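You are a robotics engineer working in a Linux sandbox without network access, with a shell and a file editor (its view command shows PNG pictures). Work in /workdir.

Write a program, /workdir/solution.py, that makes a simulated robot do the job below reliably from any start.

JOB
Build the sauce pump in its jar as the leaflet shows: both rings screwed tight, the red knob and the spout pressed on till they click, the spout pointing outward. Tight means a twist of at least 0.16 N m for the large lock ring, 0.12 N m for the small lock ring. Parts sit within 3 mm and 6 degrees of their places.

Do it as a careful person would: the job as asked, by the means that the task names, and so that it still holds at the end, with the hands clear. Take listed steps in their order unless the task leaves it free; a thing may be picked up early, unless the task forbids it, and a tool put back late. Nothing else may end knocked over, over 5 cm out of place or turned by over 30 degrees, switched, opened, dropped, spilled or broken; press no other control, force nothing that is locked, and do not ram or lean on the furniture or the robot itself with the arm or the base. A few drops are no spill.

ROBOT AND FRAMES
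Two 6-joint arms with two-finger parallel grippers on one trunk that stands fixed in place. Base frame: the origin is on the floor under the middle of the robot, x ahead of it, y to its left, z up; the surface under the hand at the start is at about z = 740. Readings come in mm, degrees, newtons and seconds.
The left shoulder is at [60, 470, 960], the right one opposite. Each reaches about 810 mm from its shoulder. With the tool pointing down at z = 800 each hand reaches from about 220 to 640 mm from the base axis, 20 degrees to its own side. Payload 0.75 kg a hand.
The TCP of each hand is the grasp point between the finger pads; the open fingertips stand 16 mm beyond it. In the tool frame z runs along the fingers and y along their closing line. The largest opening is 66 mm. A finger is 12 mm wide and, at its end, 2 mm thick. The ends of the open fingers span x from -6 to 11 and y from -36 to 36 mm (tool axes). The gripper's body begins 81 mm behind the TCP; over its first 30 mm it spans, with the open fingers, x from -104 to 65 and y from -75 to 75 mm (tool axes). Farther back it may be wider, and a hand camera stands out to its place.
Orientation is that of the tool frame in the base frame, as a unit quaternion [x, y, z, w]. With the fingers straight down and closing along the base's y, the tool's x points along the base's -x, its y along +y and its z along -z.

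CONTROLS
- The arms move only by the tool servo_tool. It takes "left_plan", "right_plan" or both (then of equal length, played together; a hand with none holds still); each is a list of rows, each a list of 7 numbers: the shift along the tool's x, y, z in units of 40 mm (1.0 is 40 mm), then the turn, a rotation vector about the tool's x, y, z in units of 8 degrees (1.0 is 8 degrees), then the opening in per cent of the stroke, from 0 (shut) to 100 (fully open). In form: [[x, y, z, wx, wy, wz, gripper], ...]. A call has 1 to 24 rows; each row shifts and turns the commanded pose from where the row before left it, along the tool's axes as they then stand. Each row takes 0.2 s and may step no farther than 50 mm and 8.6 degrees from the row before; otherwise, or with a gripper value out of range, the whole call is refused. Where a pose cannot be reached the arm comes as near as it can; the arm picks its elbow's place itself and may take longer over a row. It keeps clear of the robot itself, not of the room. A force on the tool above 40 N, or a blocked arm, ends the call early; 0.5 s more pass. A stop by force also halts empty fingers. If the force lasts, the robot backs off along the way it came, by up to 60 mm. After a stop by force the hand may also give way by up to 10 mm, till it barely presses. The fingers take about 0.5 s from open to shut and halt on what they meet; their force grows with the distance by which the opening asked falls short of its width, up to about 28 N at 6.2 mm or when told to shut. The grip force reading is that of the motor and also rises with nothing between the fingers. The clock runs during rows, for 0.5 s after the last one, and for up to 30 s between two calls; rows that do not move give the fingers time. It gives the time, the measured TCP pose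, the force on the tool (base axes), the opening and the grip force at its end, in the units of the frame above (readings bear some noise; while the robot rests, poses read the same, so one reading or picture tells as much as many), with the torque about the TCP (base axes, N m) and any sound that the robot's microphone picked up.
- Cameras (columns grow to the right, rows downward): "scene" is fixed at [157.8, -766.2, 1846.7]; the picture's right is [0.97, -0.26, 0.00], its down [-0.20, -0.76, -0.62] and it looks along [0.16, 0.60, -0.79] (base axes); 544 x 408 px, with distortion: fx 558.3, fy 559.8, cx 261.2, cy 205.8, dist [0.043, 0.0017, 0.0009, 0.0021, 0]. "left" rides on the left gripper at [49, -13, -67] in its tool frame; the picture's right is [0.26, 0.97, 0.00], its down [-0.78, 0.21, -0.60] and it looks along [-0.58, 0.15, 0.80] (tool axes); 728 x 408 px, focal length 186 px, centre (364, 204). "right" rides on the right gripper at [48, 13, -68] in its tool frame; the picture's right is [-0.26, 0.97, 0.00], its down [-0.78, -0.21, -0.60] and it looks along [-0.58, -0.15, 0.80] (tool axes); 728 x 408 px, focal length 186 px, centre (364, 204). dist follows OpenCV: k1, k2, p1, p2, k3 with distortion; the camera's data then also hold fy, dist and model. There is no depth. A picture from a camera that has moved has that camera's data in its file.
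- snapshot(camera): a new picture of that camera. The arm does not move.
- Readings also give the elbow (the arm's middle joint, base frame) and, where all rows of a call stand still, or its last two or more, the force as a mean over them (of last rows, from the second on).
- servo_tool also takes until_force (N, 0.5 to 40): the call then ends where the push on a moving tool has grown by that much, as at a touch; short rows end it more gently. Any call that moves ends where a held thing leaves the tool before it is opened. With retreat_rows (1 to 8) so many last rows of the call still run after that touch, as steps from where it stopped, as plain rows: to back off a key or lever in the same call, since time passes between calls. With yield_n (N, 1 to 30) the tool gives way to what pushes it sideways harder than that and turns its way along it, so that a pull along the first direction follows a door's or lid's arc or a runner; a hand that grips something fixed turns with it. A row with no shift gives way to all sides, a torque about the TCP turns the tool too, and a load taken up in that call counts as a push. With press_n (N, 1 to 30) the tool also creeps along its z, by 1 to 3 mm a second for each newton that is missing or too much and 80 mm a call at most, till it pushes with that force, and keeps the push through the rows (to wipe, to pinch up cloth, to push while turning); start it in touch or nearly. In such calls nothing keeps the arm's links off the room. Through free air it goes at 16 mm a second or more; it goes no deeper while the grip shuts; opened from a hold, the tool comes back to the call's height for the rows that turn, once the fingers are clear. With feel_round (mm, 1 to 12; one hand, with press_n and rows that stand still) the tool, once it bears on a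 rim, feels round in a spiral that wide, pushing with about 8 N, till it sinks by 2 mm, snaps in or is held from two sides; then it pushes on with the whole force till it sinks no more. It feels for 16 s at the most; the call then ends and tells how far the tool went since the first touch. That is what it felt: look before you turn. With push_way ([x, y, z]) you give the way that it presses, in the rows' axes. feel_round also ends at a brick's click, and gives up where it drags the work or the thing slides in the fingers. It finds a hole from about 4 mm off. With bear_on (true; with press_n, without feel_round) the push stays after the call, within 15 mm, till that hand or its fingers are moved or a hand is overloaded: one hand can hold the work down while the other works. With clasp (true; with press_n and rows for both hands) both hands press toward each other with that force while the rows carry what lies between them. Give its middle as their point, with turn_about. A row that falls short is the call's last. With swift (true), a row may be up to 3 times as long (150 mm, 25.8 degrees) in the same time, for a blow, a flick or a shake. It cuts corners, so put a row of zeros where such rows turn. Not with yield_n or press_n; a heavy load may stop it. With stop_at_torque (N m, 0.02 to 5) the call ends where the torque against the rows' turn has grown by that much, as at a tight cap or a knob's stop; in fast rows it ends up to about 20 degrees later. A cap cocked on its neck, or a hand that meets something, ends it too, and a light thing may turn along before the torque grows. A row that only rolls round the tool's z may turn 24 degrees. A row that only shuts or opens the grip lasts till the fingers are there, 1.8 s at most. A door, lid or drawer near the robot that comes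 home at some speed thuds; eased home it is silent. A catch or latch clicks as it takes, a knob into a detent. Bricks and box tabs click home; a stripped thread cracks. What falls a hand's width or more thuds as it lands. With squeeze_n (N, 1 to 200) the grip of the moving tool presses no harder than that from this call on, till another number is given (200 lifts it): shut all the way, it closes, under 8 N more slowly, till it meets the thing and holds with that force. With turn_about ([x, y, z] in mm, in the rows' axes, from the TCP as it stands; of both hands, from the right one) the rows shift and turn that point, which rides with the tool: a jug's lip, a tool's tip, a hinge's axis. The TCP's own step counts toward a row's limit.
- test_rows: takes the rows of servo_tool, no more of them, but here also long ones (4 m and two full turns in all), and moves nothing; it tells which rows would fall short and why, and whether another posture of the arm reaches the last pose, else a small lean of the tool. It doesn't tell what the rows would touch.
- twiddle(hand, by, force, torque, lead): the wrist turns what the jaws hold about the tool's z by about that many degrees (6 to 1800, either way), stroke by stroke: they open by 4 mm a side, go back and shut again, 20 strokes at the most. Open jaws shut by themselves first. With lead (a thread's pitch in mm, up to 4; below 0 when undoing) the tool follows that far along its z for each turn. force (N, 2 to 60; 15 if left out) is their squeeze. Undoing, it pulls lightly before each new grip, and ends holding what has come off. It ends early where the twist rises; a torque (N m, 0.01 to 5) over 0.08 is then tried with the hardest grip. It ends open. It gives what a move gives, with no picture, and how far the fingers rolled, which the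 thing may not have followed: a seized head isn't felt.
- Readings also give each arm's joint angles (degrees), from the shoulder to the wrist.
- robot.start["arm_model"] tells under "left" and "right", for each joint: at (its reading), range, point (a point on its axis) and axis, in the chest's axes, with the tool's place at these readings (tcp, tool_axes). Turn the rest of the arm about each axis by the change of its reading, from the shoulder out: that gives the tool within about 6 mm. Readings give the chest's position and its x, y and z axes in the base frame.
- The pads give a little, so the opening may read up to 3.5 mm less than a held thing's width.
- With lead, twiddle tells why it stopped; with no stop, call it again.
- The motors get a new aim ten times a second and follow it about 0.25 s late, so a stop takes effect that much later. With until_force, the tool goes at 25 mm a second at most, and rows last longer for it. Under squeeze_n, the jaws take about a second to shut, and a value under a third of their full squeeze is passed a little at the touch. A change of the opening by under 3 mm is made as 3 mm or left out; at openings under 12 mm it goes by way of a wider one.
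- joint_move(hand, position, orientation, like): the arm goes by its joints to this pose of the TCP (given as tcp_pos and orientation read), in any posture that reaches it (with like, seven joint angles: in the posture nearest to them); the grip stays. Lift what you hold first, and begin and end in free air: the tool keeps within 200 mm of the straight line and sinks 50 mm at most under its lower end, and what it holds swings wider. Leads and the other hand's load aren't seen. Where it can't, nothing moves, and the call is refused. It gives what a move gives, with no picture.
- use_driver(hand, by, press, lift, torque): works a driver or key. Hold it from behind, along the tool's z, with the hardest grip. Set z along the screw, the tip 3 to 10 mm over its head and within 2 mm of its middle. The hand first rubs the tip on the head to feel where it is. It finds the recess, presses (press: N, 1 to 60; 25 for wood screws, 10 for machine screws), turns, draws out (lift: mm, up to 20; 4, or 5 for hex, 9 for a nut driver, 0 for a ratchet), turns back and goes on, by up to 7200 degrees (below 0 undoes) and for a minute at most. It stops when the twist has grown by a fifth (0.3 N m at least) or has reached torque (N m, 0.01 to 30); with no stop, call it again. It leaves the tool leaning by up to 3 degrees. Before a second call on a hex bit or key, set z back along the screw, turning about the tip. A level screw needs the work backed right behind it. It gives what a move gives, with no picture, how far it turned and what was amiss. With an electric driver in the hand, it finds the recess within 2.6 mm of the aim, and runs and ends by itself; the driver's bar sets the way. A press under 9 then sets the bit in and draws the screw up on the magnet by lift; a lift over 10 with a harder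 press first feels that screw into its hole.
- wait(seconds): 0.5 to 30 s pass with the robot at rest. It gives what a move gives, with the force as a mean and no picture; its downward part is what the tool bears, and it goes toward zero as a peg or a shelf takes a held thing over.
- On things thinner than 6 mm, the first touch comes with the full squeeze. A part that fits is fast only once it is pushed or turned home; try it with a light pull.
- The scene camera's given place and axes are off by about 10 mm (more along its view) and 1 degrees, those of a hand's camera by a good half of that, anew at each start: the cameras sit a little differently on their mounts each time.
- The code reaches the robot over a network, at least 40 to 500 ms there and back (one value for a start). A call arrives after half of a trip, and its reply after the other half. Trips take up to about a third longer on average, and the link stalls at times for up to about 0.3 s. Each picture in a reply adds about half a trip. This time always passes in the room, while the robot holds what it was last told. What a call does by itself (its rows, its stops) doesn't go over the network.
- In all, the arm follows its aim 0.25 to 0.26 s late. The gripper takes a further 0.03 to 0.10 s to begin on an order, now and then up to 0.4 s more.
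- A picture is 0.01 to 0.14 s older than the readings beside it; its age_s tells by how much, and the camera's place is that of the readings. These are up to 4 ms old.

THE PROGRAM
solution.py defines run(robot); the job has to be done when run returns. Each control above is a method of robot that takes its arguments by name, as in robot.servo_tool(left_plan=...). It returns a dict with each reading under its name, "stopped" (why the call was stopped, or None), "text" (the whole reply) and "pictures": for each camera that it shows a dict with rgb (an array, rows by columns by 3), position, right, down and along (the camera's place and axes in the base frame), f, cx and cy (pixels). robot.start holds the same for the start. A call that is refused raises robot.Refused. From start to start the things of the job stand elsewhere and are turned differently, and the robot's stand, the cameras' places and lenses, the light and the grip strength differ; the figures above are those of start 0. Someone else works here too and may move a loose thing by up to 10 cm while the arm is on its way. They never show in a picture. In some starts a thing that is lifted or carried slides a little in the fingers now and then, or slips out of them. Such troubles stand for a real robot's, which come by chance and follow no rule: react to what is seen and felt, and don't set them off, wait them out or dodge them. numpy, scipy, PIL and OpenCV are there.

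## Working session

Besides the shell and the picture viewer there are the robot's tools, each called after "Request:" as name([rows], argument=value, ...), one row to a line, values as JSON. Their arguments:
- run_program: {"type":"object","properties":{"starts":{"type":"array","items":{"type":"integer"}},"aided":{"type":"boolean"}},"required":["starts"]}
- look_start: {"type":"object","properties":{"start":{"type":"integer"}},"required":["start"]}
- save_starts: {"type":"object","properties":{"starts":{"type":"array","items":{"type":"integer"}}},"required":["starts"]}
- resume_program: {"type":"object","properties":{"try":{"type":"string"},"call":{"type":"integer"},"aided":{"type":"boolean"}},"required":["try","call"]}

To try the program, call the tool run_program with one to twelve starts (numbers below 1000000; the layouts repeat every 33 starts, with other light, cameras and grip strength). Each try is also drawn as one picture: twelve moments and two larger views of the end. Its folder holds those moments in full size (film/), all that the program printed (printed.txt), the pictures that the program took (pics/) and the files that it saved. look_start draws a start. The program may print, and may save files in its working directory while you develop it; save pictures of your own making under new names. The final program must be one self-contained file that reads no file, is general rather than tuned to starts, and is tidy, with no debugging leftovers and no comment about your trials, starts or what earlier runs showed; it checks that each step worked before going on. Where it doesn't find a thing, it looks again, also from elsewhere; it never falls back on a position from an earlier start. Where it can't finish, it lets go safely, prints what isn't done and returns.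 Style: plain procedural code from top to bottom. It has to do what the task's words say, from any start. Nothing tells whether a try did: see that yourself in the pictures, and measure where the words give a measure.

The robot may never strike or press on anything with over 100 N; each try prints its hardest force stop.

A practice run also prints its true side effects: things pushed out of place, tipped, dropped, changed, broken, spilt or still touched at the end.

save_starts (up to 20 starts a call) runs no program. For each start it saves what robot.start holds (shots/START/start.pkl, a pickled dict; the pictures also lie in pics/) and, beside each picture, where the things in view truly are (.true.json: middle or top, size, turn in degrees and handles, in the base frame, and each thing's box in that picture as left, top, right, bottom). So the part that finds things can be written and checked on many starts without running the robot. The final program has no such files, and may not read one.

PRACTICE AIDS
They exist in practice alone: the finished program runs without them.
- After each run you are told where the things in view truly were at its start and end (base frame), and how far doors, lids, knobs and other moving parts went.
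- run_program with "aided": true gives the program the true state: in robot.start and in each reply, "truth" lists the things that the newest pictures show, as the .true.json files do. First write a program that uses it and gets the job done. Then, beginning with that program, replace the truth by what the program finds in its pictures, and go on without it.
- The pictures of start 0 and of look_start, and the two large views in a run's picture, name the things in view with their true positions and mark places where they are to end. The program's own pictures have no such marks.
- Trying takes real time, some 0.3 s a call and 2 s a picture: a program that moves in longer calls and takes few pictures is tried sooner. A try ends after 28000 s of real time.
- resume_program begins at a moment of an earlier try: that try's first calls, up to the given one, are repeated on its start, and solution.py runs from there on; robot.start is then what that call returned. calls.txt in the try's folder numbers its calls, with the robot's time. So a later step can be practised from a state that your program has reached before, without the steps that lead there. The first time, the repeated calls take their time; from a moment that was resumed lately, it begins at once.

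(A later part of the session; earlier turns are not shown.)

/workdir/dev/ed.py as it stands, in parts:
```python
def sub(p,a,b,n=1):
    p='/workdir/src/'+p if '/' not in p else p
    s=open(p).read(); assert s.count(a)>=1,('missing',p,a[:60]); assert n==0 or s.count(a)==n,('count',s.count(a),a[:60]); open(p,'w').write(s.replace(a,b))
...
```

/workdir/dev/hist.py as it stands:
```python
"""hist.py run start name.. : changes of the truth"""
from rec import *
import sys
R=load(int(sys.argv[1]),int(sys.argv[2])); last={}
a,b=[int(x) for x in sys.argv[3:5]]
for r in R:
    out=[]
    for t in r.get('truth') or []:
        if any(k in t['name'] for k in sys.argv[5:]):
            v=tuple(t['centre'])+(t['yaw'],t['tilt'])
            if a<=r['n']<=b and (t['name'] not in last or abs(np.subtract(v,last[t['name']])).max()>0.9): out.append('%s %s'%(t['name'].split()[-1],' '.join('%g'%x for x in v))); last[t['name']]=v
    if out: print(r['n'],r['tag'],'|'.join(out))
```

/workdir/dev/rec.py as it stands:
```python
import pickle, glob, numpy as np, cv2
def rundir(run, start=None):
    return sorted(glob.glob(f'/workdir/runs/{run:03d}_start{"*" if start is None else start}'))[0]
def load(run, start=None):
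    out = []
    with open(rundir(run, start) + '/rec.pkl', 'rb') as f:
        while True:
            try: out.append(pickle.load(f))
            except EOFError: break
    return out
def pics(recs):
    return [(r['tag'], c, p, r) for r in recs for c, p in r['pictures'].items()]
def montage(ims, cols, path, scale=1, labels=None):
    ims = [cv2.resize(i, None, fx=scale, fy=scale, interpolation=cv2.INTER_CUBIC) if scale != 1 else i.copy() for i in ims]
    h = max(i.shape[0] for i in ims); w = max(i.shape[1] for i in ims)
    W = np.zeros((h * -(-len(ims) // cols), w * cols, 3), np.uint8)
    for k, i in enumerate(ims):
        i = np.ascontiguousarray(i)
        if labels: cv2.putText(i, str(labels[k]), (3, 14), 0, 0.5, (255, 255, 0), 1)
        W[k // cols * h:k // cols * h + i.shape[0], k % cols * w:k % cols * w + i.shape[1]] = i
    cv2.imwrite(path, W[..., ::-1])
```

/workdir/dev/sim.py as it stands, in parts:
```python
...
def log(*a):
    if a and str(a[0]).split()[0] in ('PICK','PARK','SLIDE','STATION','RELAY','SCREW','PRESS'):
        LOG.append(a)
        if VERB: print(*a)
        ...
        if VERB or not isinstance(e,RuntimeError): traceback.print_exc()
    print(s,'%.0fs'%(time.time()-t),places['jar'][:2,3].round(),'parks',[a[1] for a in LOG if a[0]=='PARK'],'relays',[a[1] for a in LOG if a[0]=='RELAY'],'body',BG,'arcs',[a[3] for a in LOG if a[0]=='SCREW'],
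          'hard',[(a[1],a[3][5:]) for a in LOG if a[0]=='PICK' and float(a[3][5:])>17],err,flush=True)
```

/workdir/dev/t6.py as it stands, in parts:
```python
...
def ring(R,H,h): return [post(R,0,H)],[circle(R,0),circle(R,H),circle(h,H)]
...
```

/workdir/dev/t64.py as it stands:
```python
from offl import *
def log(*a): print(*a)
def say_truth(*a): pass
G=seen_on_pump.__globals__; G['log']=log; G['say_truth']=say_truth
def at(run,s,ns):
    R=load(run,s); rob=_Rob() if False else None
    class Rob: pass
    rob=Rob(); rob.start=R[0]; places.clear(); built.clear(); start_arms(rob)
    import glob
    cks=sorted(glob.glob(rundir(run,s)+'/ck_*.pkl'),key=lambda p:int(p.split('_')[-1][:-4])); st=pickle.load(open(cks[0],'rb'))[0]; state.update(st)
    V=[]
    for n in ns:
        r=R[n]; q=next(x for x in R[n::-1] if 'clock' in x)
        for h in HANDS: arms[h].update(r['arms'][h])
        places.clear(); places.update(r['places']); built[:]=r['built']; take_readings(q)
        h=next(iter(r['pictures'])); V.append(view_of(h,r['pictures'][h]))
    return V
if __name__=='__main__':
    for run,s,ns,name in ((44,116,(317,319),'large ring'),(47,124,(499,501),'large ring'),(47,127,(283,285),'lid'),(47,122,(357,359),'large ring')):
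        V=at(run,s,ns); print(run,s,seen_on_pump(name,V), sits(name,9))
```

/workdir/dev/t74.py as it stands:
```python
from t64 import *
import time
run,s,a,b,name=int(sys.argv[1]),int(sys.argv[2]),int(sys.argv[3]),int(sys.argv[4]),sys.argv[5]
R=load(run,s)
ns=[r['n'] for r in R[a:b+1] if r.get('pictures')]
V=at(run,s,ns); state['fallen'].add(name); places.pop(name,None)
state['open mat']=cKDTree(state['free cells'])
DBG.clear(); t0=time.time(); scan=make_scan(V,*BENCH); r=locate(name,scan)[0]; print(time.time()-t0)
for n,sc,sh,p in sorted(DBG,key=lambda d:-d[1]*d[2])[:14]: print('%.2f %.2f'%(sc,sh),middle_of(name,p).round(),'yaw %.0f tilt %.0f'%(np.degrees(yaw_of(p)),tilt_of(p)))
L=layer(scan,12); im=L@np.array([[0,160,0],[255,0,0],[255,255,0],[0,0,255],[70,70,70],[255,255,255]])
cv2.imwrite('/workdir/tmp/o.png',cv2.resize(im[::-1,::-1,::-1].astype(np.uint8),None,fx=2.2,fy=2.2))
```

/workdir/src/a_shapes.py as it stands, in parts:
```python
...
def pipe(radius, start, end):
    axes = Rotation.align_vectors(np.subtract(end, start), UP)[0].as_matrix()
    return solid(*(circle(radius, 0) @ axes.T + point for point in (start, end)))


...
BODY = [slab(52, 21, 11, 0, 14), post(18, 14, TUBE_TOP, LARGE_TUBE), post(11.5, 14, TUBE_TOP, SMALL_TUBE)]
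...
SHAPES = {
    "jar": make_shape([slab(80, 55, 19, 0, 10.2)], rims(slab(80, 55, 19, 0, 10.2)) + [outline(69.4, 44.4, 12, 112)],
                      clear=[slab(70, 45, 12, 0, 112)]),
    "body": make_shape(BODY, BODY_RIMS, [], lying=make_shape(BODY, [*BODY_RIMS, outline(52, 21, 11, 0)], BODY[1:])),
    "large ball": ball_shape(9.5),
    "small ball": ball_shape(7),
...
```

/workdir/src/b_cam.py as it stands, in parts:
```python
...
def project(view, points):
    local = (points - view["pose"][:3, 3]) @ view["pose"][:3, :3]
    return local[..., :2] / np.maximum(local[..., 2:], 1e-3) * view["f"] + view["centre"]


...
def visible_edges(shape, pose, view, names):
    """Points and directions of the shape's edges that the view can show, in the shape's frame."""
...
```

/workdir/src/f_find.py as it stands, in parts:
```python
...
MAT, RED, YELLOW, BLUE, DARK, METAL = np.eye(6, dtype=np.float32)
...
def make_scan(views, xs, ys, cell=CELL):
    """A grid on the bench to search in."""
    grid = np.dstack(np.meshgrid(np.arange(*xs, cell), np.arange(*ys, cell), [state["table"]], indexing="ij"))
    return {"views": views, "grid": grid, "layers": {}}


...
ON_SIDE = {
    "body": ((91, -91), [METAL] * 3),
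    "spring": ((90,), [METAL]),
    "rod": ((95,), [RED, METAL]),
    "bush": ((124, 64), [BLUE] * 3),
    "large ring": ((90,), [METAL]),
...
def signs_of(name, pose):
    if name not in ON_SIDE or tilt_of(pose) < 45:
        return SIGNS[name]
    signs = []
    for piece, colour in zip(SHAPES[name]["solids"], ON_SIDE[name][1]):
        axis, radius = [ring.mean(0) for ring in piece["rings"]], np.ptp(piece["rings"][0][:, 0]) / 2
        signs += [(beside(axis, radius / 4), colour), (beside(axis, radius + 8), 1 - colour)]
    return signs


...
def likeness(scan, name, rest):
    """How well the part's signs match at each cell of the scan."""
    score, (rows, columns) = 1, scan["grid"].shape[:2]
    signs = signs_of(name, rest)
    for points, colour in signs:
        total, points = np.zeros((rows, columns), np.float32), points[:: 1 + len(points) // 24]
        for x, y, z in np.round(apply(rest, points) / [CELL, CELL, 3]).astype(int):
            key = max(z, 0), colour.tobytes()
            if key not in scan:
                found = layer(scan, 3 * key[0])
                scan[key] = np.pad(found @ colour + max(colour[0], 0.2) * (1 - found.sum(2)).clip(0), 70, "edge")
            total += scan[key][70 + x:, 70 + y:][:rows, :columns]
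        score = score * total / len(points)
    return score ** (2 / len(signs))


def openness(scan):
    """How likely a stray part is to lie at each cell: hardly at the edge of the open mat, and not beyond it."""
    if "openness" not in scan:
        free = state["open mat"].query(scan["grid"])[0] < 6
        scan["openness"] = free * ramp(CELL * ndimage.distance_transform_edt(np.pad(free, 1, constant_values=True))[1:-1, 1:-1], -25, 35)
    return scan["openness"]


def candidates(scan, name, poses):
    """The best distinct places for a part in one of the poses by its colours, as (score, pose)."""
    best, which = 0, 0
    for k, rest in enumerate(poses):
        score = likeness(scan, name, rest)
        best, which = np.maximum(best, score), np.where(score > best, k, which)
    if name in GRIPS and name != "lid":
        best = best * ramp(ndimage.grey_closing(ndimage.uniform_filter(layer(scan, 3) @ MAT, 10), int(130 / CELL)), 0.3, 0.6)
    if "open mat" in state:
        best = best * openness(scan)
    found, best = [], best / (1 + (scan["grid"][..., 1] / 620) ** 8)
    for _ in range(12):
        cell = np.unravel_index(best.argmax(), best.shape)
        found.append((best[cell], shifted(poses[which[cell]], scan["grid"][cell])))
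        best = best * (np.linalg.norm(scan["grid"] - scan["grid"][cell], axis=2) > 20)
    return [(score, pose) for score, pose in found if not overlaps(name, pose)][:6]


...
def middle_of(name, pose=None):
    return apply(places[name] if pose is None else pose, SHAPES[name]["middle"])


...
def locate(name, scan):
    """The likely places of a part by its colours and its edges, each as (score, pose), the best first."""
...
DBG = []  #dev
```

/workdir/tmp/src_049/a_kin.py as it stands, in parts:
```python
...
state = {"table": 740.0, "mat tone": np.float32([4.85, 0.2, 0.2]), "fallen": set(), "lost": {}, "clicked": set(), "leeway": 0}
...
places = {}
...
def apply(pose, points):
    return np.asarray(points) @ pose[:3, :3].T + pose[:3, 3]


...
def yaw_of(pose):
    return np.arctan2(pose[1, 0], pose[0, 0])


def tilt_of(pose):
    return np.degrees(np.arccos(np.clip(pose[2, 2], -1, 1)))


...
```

```bash
cd /workdir; sed -i 's/ndimage.distance_transform_edt(np.pad(free, 1, constant_values=True))\[1:-1, 1:-1\]/ndimage.distance_transform_edt(free)/' src/f_find.py; dev/lg.sh 50 137 440 520 130 | grep -v "settled\|pump \[" | head -70; echo; dev/lg.sh 50 138 148 260 130 | grep -v "settled\|pump \[" | head -70
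```

```text
 641.8 #440 refit small ring [ 403.15 -143.8 740.44] yaw 0.0 tilt 0.0 moved [ 0.24 -0.45 -0.33] share 0.51 n 122
 641.8 #440 sighted small ring share 0.51 colour 0.93
 641.8 #440 truth small ring [403.0, -140.0, 747.0] yaw -172.0 tilt 0
 643.0 #442 refit small ring [ 403.18 -143.99 740.14] yaw 0.0 tilt 0.0 moved [ 0.03 -0.19 -0.3 ] share 0.49 n 124
 643.0 #442 sighted small ring share 0.49 colour 0.96
 643.0 #442 truth small ring [403.0, -140.0, 747.0] yaw -172.0 tilt 0
 647.5 #446 width 32.5 32.9
 648.9 #448 in hand small ring [-0.01 0.36 -0.14] [-0.01 -1.04 0.04] share 0.31 n 134
 651.1 #449 INJECTED DROP small ring row 3 of 12 [ 403.99 -150.23 891.42] yaw 149.6 tilt 165.0
 652.1 #450 TROUBLE the right hand was stopped: the held thing left the tool (injected)
 654.5 #452 SEARCH small ring [ 400.56 -147.76 880.82]
 666.1 #461 found 0.4956602209523775 [ 260.07 -239.52 885.74] yaw -90.6 tilt 85.7
 666.1 #461 truth small ring [400.0, -143.0, 747.0] yaw -170.0 tilt 0
 666.1 #461 PICK small ring right cost 10.7 [ 246.67 -239.37 896.68] yaw 179.4 tilt 146.3 [0. 0. 0.]
 673.2 #463 refit small ring [ 256.84 -239.65 885.66] yaw -90.9 tilt 85.7 moved [ 0.16 -0.32 3.22] share 0.04 n 127
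 673.2 #463 sighted small ring share 0.04 colour 0.00
 673.2 #463 truth small ring [400.0, -143.0, 747.0] yaw -170.0 tilt 0
 673.2 #463 SEARCH small ring [ 252.6 -239.44 886.3 ]
 684.5 #471 found 0.28540603506157247 [ 253.55 -376.91 887.51] yaw -0.3 tilt 80.4
 684.5 #471 truth small ring [400.0, -143.0, 747.0] yaw -170.0 tilt 0
 684.5 #471 PICK small ring right cost 10.4 [ 253.44 -394.91 895.47] yaw 89.7 tilt 135.6 [0. 0. 0.]
 694.7 #474 refit small ring [ 259.46 -372.38 887.49] yaw -0.5 tilt 80.4 moved [ 5.89 0.74 -4.5 ] share 0.07 n 115
 694.7 #474 sighted small ring share 0.07 colour 0.00
 694.7 #474 truth small ring [400.0, -143.0, 747.0] yaw -170.0 tilt 0
 694.7 #474 SEARCH small ring [ 253.5 -384.3 888.76]
 694.7 #475 >> servo_tool None ["right hand out of reach, approached as far as the arm can: row 21 (row 21: the arm would meet the
 708.7 #483 found 0.13870335167962128 [ 258.09 -294.06 889.95] yaw 156.7 tilt 88.7
 708.7 #483 truth small ring [400.0, -143.0, 747.0] yaw -170.0 tilt 0
 763.1 #520 found 0.3953741666206965 [ 400.5 -146.98 741.83] yaw 0.1 tilt 2.2
 763.1 #520 truth small ring [400.0, -143.0, 747.0] yaw -170.0 tilt 0
 763.1 #520 PICK small ring right cost 7.3 [ 404.61 -149.64 759.6 ] yaw 150.1 tilt 165.0 [0. 0. 0.]

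 248.1 #148 in hand body [1.16 0.54 0.21] [-0.17 -0.74 0.93] share 0.47 n 203
 248.1 #149 >> servo_tool None ['heard: thud']
 251.4 #149 INJECTED DROP body row 7 of 20 [ 531.83 152.8 1017.83] yaw 139.3 tilt 159.7
 252.5 #150 TROUBLE the left hand was stopped: the held thing left the tool (injected)
 254.6 #152 SEARCH body [536.3 183.46 956.77]
 264.4 #161 found 0.18735457201321884 [391.08 220.44 779.72] yaw 99.5 tilt 97.7
 264.4 #161 truth body [452.0, 227.0, 770.0] yaw 99.0 tilt 82
 264.4 #161 RELAY body
 264.4 #161 PICK lid left cost 6.5 [368.47 265.12 770.6 ] yaw 120.2 tilt 180.0 [0. 0. 0.]
 296.7 #163 refit lid [373.15 253.75 741.88] yaw -61.2 tilt 0.0 moved [-0.82 -1.66 -0.22] share 0.52 n 160
 296.7 #163 sighted lid share 0.52 colour 0.86
 296.7 #163 truth lid [377.0, 251.0, 751.0] yaw -62.0 tilt 0
 297.9 #165 refit lid [373.28 253.63 741.99] yaw -61.2 tilt 0.0 moved [0.17 0.05 0.1 ] share 0.48 n 175
 297.9 #165 sighted lid share 0.48 colour 0.88
 297.9 #165 truth lid [377.0, 251.0, 751.0] yaw -62.0 tilt 0
 302.4 #169 width 49.4 28.7
 304.6 #171 in hand lid [ 0.06 -0.06 -0.21] [ 0.36 -0.15 -0.17] share 0.52 n 213
 304.6 #171 PARK lid [330. 345. 741.55] yaw -45.0 tilt 0.0
 308.2 #173 in hand lid [ 0.02 0.05 -0.04] [0.02 0.11 0.03] share 0.54 n 213
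 312.2 #176 set [330.16 344.6 741.61] yaw -45.2 tilt 0.1 [ 0.4 -0.4 6.1]
 315.8 #179 refit lid [331.21 344.24 741.7 ] yaw -45.8 tilt 0.0 moved [0.65 0.31 0.15] share 0.54 n 223
 315.8 #179 sighted lid share 0.54 colour 0.99
 315.8 #179 truth lid [336.0, 342.0, 751.0] yaw -46.0 tilt 0
 315.8 #179 RELAY body
 315.8 #179 PICK rod left cost 4.8 [514.56 257.57 840.96] yaw 150.0 tilt 168.0 [0. 0. 0.]
 347.8 #181 refit rod [516.77 258.67 741.81] yaw -0.0 tilt 0.0 moved [1.92 1.27 0.03] share 0.05 n 112
 347.8 #181 sighted rod share 0.05 colour 0.00
 347.8 #181 truth rod [482.0, 240.0, 798.0] yaw 96.0 tilt 0
 347.8 #181 SEARCH rod [514.85 257.4 798.54]
 356.9 #189 found 0.40573104545868444 [477.77 243.27 742.1 ] yaw 0.0 tilt 0.0
 356.9 #189 truth rod [482.0, 240.0, 798.0] yaw 96.0 tilt 0
 356.9 #189 PICK rod left cost 4.4 [479.51 242.27 840.55] yaw 150.0 tilt 180.0 [0. 0. 0.]
 360.5 #191 refit rod [478.01 242.74 741.71] yaw 0.0 tilt 0.0 moved [ 0.23 -0.53 0.16] share 0.51 n 128
 360.5 #191 sighted rod share 0.51 colour 0.70
 360.5 #191 truth rod [482.0, 240.0, 798.0] yaw 96.0 tilt 0
 361.7 #193 refit rod [477.9 242.9 741.86] yaw 0.0 tilt 0.0 moved [-0.11 0.16 0.15] share 0.52 n 134
 361.7 #193 sighted rod share 0.52 colour 0.67
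 361.7 #193 truth rod [482.0, 240.0, 798.0] yaw 96.0 tilt 0
 366.6 #197 width 8.6 29.1
 368.2 #199 in hand rod [ 0.12 -0.03 0.02] [ 0.64 -0.25 0. ] share 0.50 n 150
 368.2 #199 PARK rod [330. 225. 741.55] yaw 0.0 tilt 0.0
 372.5 #201 in hand rod [ 0. 0.06 -0.33] [-0.29 -0.68 -0.01] share 0.48 n 149
 376.6 #204 set [330.1 225.07 741.27] yaw -0.2 tilt 0.3 [-0.3 0. 8.8]
 379.5 #207 refit rod [329.29 225.6 741.34] yaw -0.0 tilt 0.0 moved [ 0.82 1.49 -0.21] share 0.57 n 126
 379.5 #207 sighted rod share 0.57 colour 0.83
 379.5 #207 truth rod [332.0, 223.0, 798.0] yaw 100.0 tilt 0
 379.5 #207 RELAY body
 379.5 #207 PICK body left cost 20.1 [452.7 202.59 779.85] yaw -179.2 tilt 139.9 [0. 0. 0.]
 395.1 #209 refit body [386. 221.27 779.67] yaw 101.2 tilt 98.1 moved [ 1.66 -0.72 -4.81] share 0.12 n 244
 395.1 #209 sighted body share 0.12 colour 0.67
 395.1 #209 truth body [458.0, 237.0, 760.0] yaw 92.0 tilt 91
 395.1 #209 SEARCH body [455.56 231.37 770.88]
 406.0 #217 found 0.3759234306556826 [532.78 243.3 764.12] yaw 92.4 tilt 91.8
 406.0 #217 truth body [458.0, 237.0, 760.0] yaw 92.0 tilt 91
 406.0 #217 PICK body left cost 33.9 [479.06 213.66 772.06] yaw 6.0 tilt 158.5 [0. 0. 0.]
 441.0 #219 refit body [533.22 243.81 763.79] yaw 92.6 tilt 92.4 moved [ 0.49 0.35 -0.45] share 0.36 n 245
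 441.0 #219 sighted body share 0.36 colour 0.08
 441.0 #219 truth body [458.0, 237.0, 760.0] yaw 92.0 tilt 91
 441.0 #219 SEARCH body [466.87 240.6 761.99]
 453.7 #227 found 0.35779326189615734 [532.77 243.14 764.03] yaw 92.3 tilt 91.6
 453.7 #227 truth body [458.0, 237.0, 760.0] yaw 92.0 tilt 91
 471.9 #233 width 34.8 29.8
 473.2 #235 in hand body [-0.95 0.15 -0.09] [0.09 0.8 0.29] share 0.29 n 282
 473.2 #235 PARK body [510. 150. 741.55] yaw -165.0 tilt 0.0
 482.8 #238 in hand body [-0.06 0.01 -3. ] [ 0.21 -2.74 -0.05] share 0.33 n 80
 486.6 #241 set [508.42 151.06 737.4 ] yaw -165.2 tilt 0.5 [-3.9 0.7 -1.3]
 491.2 #244 refit body [509.69 152.81 740.44] yaw -164.8 tilt 0.0 moved [-1.13 -1.29 -1.11] share 0.39 n 136
 491.2 #244 sighted body share 0.39 colour 0.21
 491.2 #244 truth body [513.0, 146.0, 806.0] yaw -166.0 tilt 0
 491.2 #244 PICK body left cost 6.7 [538.47 160.97 869.62] yaw 120.2 tilt 168.0 [0. 0. 0.]
```

```bash
cd /workdir/dev; cat > _e.py <<'E'
from ed import *
sub('f_find.py','''        best = best * openness(scan)
''','''        best = best * openness(scan)
    if poses[0][2, 3] > 100:
        best = best * (np.linalg.norm(scan["grid"] - places["jar"][:3, 3], axis=2) < 90)
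''')
sub('f_find.py','"body": ((91, -91), [METAL] * 3)','"body": ((91, -91, 81, -81), [METAL] * 3)')
E
python _e.py; sed -i "s/'SCREW','PRESS')/'SCREW','PRESS','BARRED')/; s/'body',BG,/'barred',[a[1] for a in LOG if a[0]=='BARRED'],'body',BG,/" sim.py; python t74.py 50 135 305 351 spring | head -4; cd ..; dev/par.sh dev/t76.py 50138 50137 50135 | cut -c1-150; (dev/par.sh dev/sim.py $(seq 99 131) > tmp/sim.txt 2>&1 &)
```

```text
9.47948431968689
0.81 0.38 [428. 316. 753.] yaw 35 tilt 92
0.81 0.38 [428. 316. 753.] yaw -147 tilt 90
0.67 0.21 [ 661. -178.  772.] yaw 4 tilt 93
50135 70 first collar old 0.36 new 0.35 err [12.  3.  1.] tilt 0/0 from last 72
50135 94 first collar old 0.33 new 0.34 err [12.  3.  1.] tilt 4/0 from last 50
50135 183 body old 0.52 new 0.45 err [9. 4. 0.] tilt 91/91 from last 83
50135 305 spring old 0.04 new 0.04 err [ -52. -296.   17.] tilt 91/90 from last 156
50137 65 knob old 0.46 new 0.46 err [ 0. -3. -1.] tilt 1/0 from last 52
50137 190 small ball old 0.52 new 0.54 err [ 1. -3.  1.] tilt 0/44 from last 35
50137 287 lid old 0.51 new 0.51 err [ 4. -5. -1.] tilt 0/0 from last 6
50137 452 small ring old 0.50 new 0.41 err [ 0. -4.  1.] tilt 4/0 from last 5
50137 463 small ring old 0.29 new 0.03 err [-26. -17.   1.] tilt 0/0 from last 176
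50137 474 small ring old 0.14 new 0.01 err [ -20. -246.    1.] tilt 0/0 from last 282
50138 85 first collar old 0.39 new 0.39 err [-1.  3.  2.] tilt 3/0 from last 50
50138 152 body old 0.19 new 0.25 err [-20.   1.   4.] tilt 81/82 from last 95
50138 181 rod old 0.41 new 0.41 err [-4.  3.  1.] tilt 0/0 from last 37
50138 209 body old 0.38 new 0.01 err [-98. -59.  47.] tilt 0/91 from last 6
50138 219 body old 0.36 new 0.01 err [-91. -56.  47.] tilt 0/91 from last 10
50138 320 spring old 0.41 new 0.41 err [-4.  4.  3.] tilt 0/0 from last 68
```

```bash
cd /workdir/dev; python hist.py 50 138 149 165 body; cat > t77.py <<'E'
from t64 import *
R=load(50,138); V=at(50,138,[r['n'] for r in R[153:162] if r.get('pictures')]); name='body'; state['fallen'].add(name); state['open mat']=cKDTree(state['free cells'])
DBG.clear(); F=locate(name,make_scan(V,536+np.array([-140,140]),183+np.array([-140,140])))
for n,sc,sh,p in sorted(DBG,key=lambda d:-d[1]*d[2])[:8]: print('%.2f %.2f'%(sc,sh),p[:3,3].round(),middle_of(name,p).round(),'yaw %.0f tilt %.0f'%(np.degrees(yaw_of(p)),tilt_of(p)))
ims=[]
for v in V:
    im=v['rgb'].copy(); p=F[0][1]; e=visible_edges(SHAPES[name],p,v,[name]); q=project(v,apply(p,e[:,:3])).round().astype(int); im[q[:,1],q[:,0]]=(255,0,255); ims.append(im)
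cv2.imwrite('/workdir/tmp/o.png',np.vstack([np.hstack(ims[:2]),np.hstack(ims[2:])])[...,::-1])
E
python t77.py
```

```text
149 put body body 450 231 771 96 81
150 put body body 452 227 770 99 82
0.78 0.32 [497. 238. 763.] [432. 228. 773.] yaw 100 tilt 81
0.76 0.24 [393. 221. 779.] [457. 232. 770.] yaw 100 tilt 98
0.76 0.23 [470. 234. 769.] [405. 223. 778.] yaw 99 tilt 83
0.73 0.23 [492. 235. 773.] [427. 226. 777.] yaw 98 tilt 87
0.90 0.16 [512. 248. 782.] [447. 238. 784.] yaw -81 tilt 88
0.78 0.15 [452. 226. 778.] [386. 220. 781.] yaw 95 tilt 87
0.71 0.17 [468. 231. 776.] [403. 225. 775.] yaw 96 tilt 90
0.65 0.18 [414. 224. 775.] [478. 235. 767.] yaw 100 tilt 97
```

View /workdir/tmp/o.png

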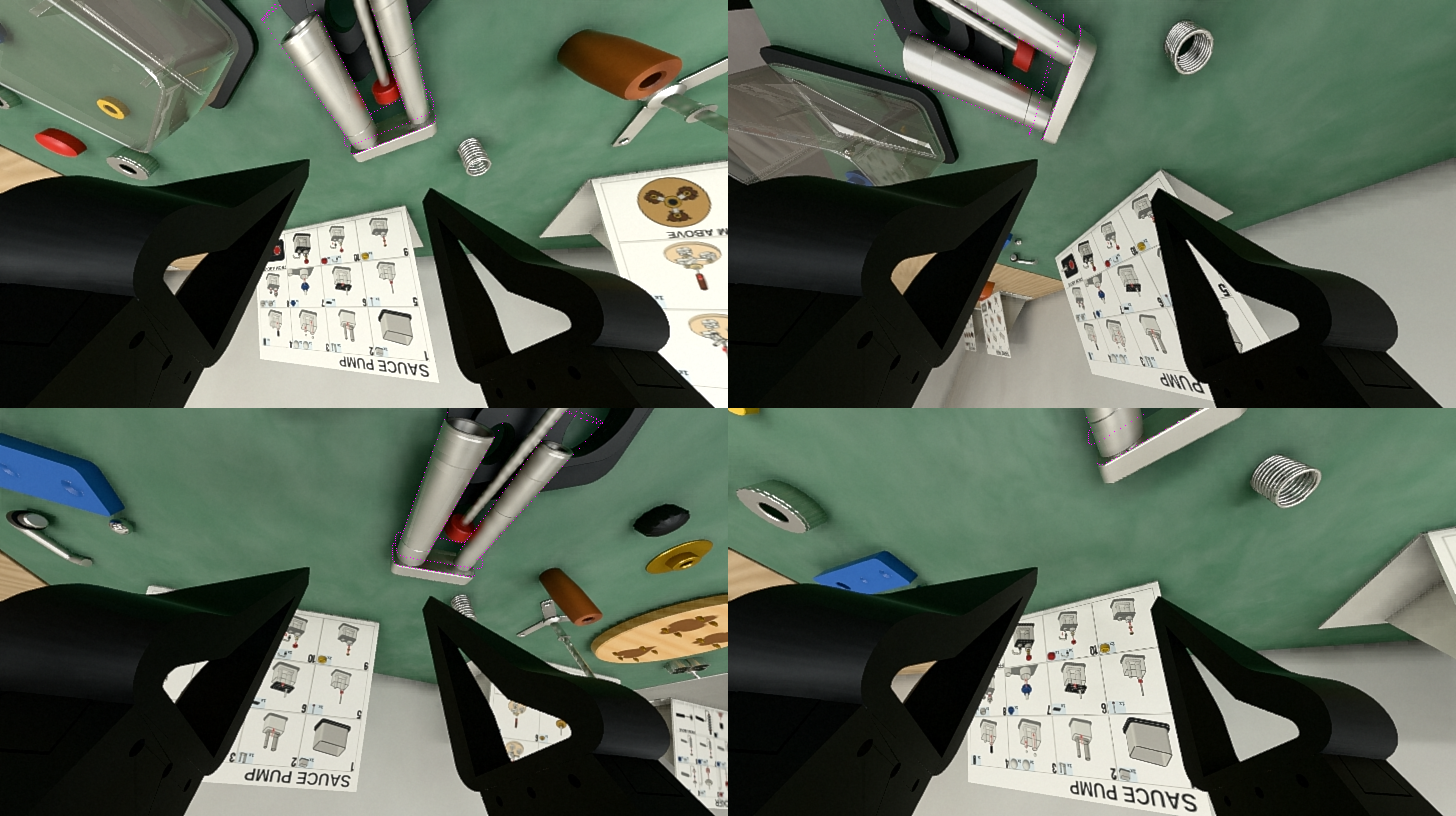

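```bash
cd /workdir/dev; cat > _e.py <<'E'
from ed import *
sub('f_find.py','''    signs = []
    for piece, colour in zip(SHAPES[name]["solids"], ON_SIDE[name][1]):
        axis, radius = [ring.mean(0) for ring in piece["rings"]], np.ptp(piece["rings"][0][:, 0]) / 2
''','''    signs, pieces = [], [pipe(14, (-46, 0, 7), (46, 0, 7)), *BODY[1:]] if name == "body" else SHAPES[name]["solids"]
    for piece, colour in zip(pieces, ON_SIDE[name][1]):
        axis = [ring.mean(0) for ring in piece["rings"]]
        radius = np.linalg.norm(piece["rings"][0][0] - axis[0])
''')
E
python _e.py; python t77.py | head -4; cd ..; for i in 49129 50135; do python dev/t76.py $i | grep body; done
```

```text
Traceback (most recent call last):
  File "/workdir/dev/t77.py", line 3, in <module>
    DBG.clear(); F=locate(name,make_scan(V,536+np.array([-140,140]),183+np.array([-140,140])))
                   ~~~~~~^^^^^^^^^^^^^^^^^^^^^^^^^^^^^^^^^^^^^^^^^^^^^^^^^^^^^^^^^^^^^^^^^^^^^
  File "/workdir/src/f_find.py", line 230, in locate
    found = [candidate for poses in rests(name) for candidate in candidates(scan, name, poses)]
                                                                 ~~~~~~~~~~^^^^^^^^^^^^^^^^^^^
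  File "/workdir/src/f_find.py", line 170, in candidates
    score = likeness(scan, name, rest)
  File "/workdir/src/f_find.py", line 153, in likeness
    total += scan[key][70 + x:, 70 + y:][:rows, :columns]
ValueError: operands could not be broadcast together with shapes (140,140) (139,140) (140,140) 
Traceback (most recent call last):
  File "/workdir/dev/t76.py", line 15, in <module>
    sc,p=locate(name,make_scan(V,last[0]+[-140,140],last[1]+[-140,140]))[0]; mid=apply(p,[31,0,33]) if name=='spout' else middle_of(name,p)
         ~~~~~~^^^^^^^^^^^^^^^^^^^^^^^^^^^^^^^^^^^^^^^^^^^^^^^^^^^^^^^^^
  File "/workdir/src/f_find.py", line 230, in locate
    found = [candidate for poses in rests(name) for candidate in candidates(scan, name, poses)]
                                                                 ~~~~~~~~~~^^^^^^^^^^^^^^^^^^^
  File "/workdir/src/f_find.py", line 170, in candidates
    score = likeness(scan, name, rest)
  File "/workdir/src/f_find.py", line 153, in likeness
    total += scan[key][70 + x:, 70 + y:][:rows, :columns]
ValueError: operands could not be broadcast together with shapes (140,140) (139,140) (140,140) 
Traceback (most recent call last):
  File "/workdir/dev/t76.py", line 15, in <module>
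    sc,p=locate(name,make_scan(V,last[0]+[-140,140],last[1]+[-140,140]))[0]; mid=apply(p,[31,0,33]) if name=='spout' else middle_of(name,p)
         ~~~~~~^^^^^^^^^^^^^^^^^^^^^^^^^^^^^^^^^^^^^^^^^^^^^^^^^^^^^^^^^
  File "/workdir/src/f_find.py", line 230, in locate
    found = [candidate for poses in rests(name) for candidate in candidates(scan, name, poses)]
                                                                 ~~~~~~~~~~^^^^^^^^^^^^^^^^^^^
  File "/workdir/src/f_find.py", line 170, in candidates
    score = likeness(scan, name, rest)
  File "/workdir/src/f_find.py", line 153, in likeness
    total += scan[key][70 + x:, 70 + y:][:rows, :columns]
ValueError: operands could not be broadcast together with shapes (140,140) (139,140) (140,140) 
```

```bash
cd /workdir/dev; sed -i 's/.clip(0), 70, "edge")/.clip(0), 80, "edge")/; s/\[70 + x:, 70 + y:\]/[80 + x:, 80 + y:]/' ../src/f_find.py; grep -n '80, "edge"\|80 + x' ../src/f_find.py | cut -c1-150; python t77.py 2>&1| tail -8 | head -4; cd ..; for i in 49129 50135; do python dev/t76.py $i 2>&1 | grep body; done
```

```text
152:                scan[key] = np.pad(found @ colour + max(colour[0], 0.2) * (1 - found.sum(2)).clip(0), 80, "edge")
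153:            total += scan[key][80 + x:, 80 + y:][:rows, :columns]
0.63 0.25 [483. 236. 767.] [418. 225. 776.] yaw 99 tilt 82
0.57 0.25 [389. 220. 778.] [453. 231. 771.] yaw 100 tilt 97
0.59 0.23 [469. 233. 770.] [404. 223. 778.] yaw 99 tilt 83
0.66 0.21 [515. 238. 757.] [450. 231. 764.] yaw 97 tilt 84
49129 123 body old 0.33 new 0.37 err [ 4. -3. -0.] tilt 82/82 from last 72
49129 147 body old 0.26 new 0.41 err [ 4. -2.  0.] tilt 78/78 from last 21
49129 166 body old 0.27 new 0.42 err [ 4. -3.  0.] tilt 78/78 from last 2
49129 185 body old 0.29 new 0.42 err [ 4. -2.  1.] tilt 78/78 from last 2
49129 204 body old 0.29 new 0.41 err [ 3. -3.  1.] tilt 78/78 from last 2
50135 183 body old 0.52 new 0.41 err [9. 4. 0.] tilt 91/91 from last 83
```

```bash
cd /workdir/dev; cat > _e.py <<'E'
from ed import *
sub('f_find.py','''    signs, pieces = [], [pipe(14, (-46, 0, 7), (46, 0, 7)), *BODY[1:]] if name == "body" else SHAPES[name]["solids"]
    for piece, colour in zip(pieces, ON_SIDE[name][1]):
        axis = [ring.mean(0) for ring in piece["rings"]]
        radius = np.linalg.norm(piece["rings"][0][0] - axis[0])
''','''    signs = []
    for piece, colour in zip(SHAPES[name]["solids"], ON_SIDE[name][1]):
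        axis, radius = [ring.mean(0) for ring in piece["rings"]], np.ptp(piece["rings"][0][:, 0]) / 2
''')
E
python _e.py; cd ..; dev/lg.sh 50 137 700 800 130 | grep -v "settled\|pump \[" | head -60; sleep 420; cat tmp/sim.txt | wc -l
```

```text
1031.3 #700 refit spout [321.67 -56.13 875.65] yaw -120.3 tilt 0.5 moved [ 0.39 -0.35 2.34] share 0.33 n 193
1031.3 #700 SEAT spout 2.3 tilt 0.5 share 0.33 yaw -29.3
1031.3 #700 truth spout [304.0, -77.0, 906.0] yaw -122.0 tilt 0
1031.3 #700 truth jar [322.0, -14.0, 796.0] yaw -90.0 tilt 0
1031.3 #700 truth body [322.0, -15.0, 822.0] yaw -92.0 tilt 0
1031.3 #700 PRESS spout right 3.053245257982275 [323.18 -54.25 911.31] yaw -120.3 tilt 180.0
1035.8 #702 refit spout [321.46 -54.66 872.4 ] yaw -121.2 tilt 0.5 moved [ 0.07 0.42 -0.22] share 0.26 n 105
1042.0 #707 width 21.4 32.9
1042.0 #708 in hand spout [0.07 0.05 1.6 ] [-0.06 0.42 -0.72] share 0.32 n 118
1049.1 #714 refit spout [321.47 -54.81 873.52] yaw -91.3 tilt 0.5 moved [0.5 0.5 1.97] share 0.38 n 180
1049.1 #714 SEAT spout 2.0 tilt 0.5 share 0.38 yaw 0.3
1049.1 #714 truth spout [320.0, -82.0, 906.0] yaw -91.0 tilt 0
1049.1 #714 truth jar [322.0, -14.0, 796.0] yaw -90.0 tilt 0
1049.1 #714 truth body [322.0, -15.0, 822.0] yaw -92.0 tilt 0
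1049.1 #714 PRESS spout right 1.4354655917438868 [321.02 -52.3 924.02] yaw -91.3 tilt 180.0
1050.6 #716 refit spout [321.84 -54.97 873.97] yaw -91.8 tilt 0.7 moved [0.04 0.52 0.02] share 0.41 n 110
1056.5 #722 width 10.5 32.9
1056.5 #723 in hand spout [ 0.17 -0.2 0.89] [ 0.33 -0.88 -0.18] share 0.36 n 110
1058.0 #724 pushed 6 None 118.57052022143762 [ 1.9 2. 13.4]
1059.0 #725 pushed 12 None 118.48973163009737 [ 0.8 1.7 15.1]
1060.0 #726 pushed 16 None 118.20559109994929 [-0.4 -0.5 18.2]
1060.0 #727 >> servo_tool None ['heard: snap']
1060.9 #727 pushed 20 snap 115.36684597192857 [ 0.5 0.2 19.3]
1066.1 #733 refit spout [321.08 -54.82 873.1 ] yaw -91.4 tilt 0.4 moved [0.58 0.14 1.7 ] share 0.37 n 180
1066.1 #733 SEAT spout 1.7 tilt 0.4 share 0.37 yaw 0.3
1066.1 #733 truth spout [320.0, -82.0, 905.0] yaw -91.0 tilt 0
1066.1 #733 truth jar [322.0, -14.0, 796.0] yaw -90.0 tilt 0
1066.1 #733 truth body [322.0, -15.0, 822.0] yaw -92.0 tilt 0
1066.1 #733 PICK knob right cost 7.5 [ 331.42 -168.69 758.52] yaw 135.2 tilt 150.0 [0. 0. 0.]
1074.0 #735 refit knob [ 326.4 -163.96 740.64] yaw 0.2 tilt 0.0 moved [ 0.12 -0.36 0.15] share 0.68 n 57
1074.0 #735 sighted knob share 0.68 colour 1.00
1074.0 #735 truth knob [326.0, -161.0, 751.0] yaw -179.0 tilt 0
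1075.1 #737 refit knob [ 326.1 -163.88 740.68] yaw 0.2 tilt 0.0 moved [-0.31 0.08 0.04] share 0.64 n 60
1075.1 #737 sighted knob share 0.64 colour 1.00
1075.1 #737 truth knob [326.0, -161.0, 751.0] yaw -179.0 tilt 0
1079.8 #741 width 38.8 32.7
1081.2 #743 in hand knob [-0.16 0.08 -0.14] [ 0.06 0.18 -0. ] share 0.58 n 66
1089.6 #746 in hand knob [-0.46 0.13 2.03] [-0.06 -0.69 0. ] share 0.46 n 68
1092.2 #748 in hand knob [ 0.12 -0.03 0.76] [-0.01 0.59 -0. ] share 0.42 n 69
1095.6 #751 GATE knob 197.5 err [-1.69 -1.32 -4.1 ] tilt 0 lean -30
1096.7 #752 past gate 194.0 [1.1 1. 1.5]
1097.7 #753 down 191.4 [4.1 5.1 2.6]
1097.7 #753 truth knob [322.0, 16.0, 954.0] yaw 179.0 tilt 1
1098.7 #754 pushed 6 None 190.8821530546146 [-2.3 -4.3 6.7]
1099.6 #755 pushed 12 None 190.88165755185946 [ 1. 0.5 16.4]
1099.6 #756 >> servo_tool None ['heard: snap']
1100.6 #756 pushed 16 snap 189.68796906989462 [ 2.7 3.6 19.5]
1105.7 #762 refit knob [323.98 11.41 950.76] yaw -1.2 tilt 0.4 moved [ 0.83 -0.47 9.16] share 0.45 n 137
1105.7 #762 SEAT knob 9.2 tilt 0.4 share 0.45 yaw 90.0
1105.7 #762 truth knob [322.0, 16.0, 953.0] yaw 179.0 tilt 0
1105.7 #762 truth jar [322.0, -14.0, 796.0] yaw -90.0 tilt 0
1105.7 #762 truth body [322.0, -15.0, 822.0] yaw -92.0 tilt 0
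1105.7 #762 TROUBLE the knob does not sit right
1105.7 #762 PICK knob left cost 5.3 [323.9 11.59 971.44] yaw 133.9 tilt 168.4 [0. 0. 0.]
1113.3 #765 refit knob [322.29 12.91 950.38] yaw -1.2 tilt 0.4 moved [-1.72 1.47 -0.4 ] share 0.23 n 115
1113.3 #765 sighted knob share 0.23 colour 0.73
1113.3 #765 truth knob [322.0, 16.0, 953.0] yaw 179.0 tilt 0
1114.4 #767 refit knob [322.28 12.97 950.14] yaw -1.2 tilt 0.4 moved [-0.01 0.06 -0.24] share 0.21 n 117
1114.4 #767 sighted knob share 0.21 colour 0.70
1114.4 #767 truth knob [322.0, 16.0, 953.0] yaw 179.0 tilt 0
0
```

```bash
cd /workdir; cat tmp/sim.txt | cut -c1-250 | head -60; wc -l src/*
```

```text
   174 src/a_kin.py
   106 src/a_shapes.py
   163 src/b_cam.py
    84 src/c_calib.py
   205 src/d_move.py
   240 src/e_plan.py
   286 src/f_find.py
   283 src/g_hand.py
   129 src/h_jar.py
   533 src/i_build.py
  2203 total
```

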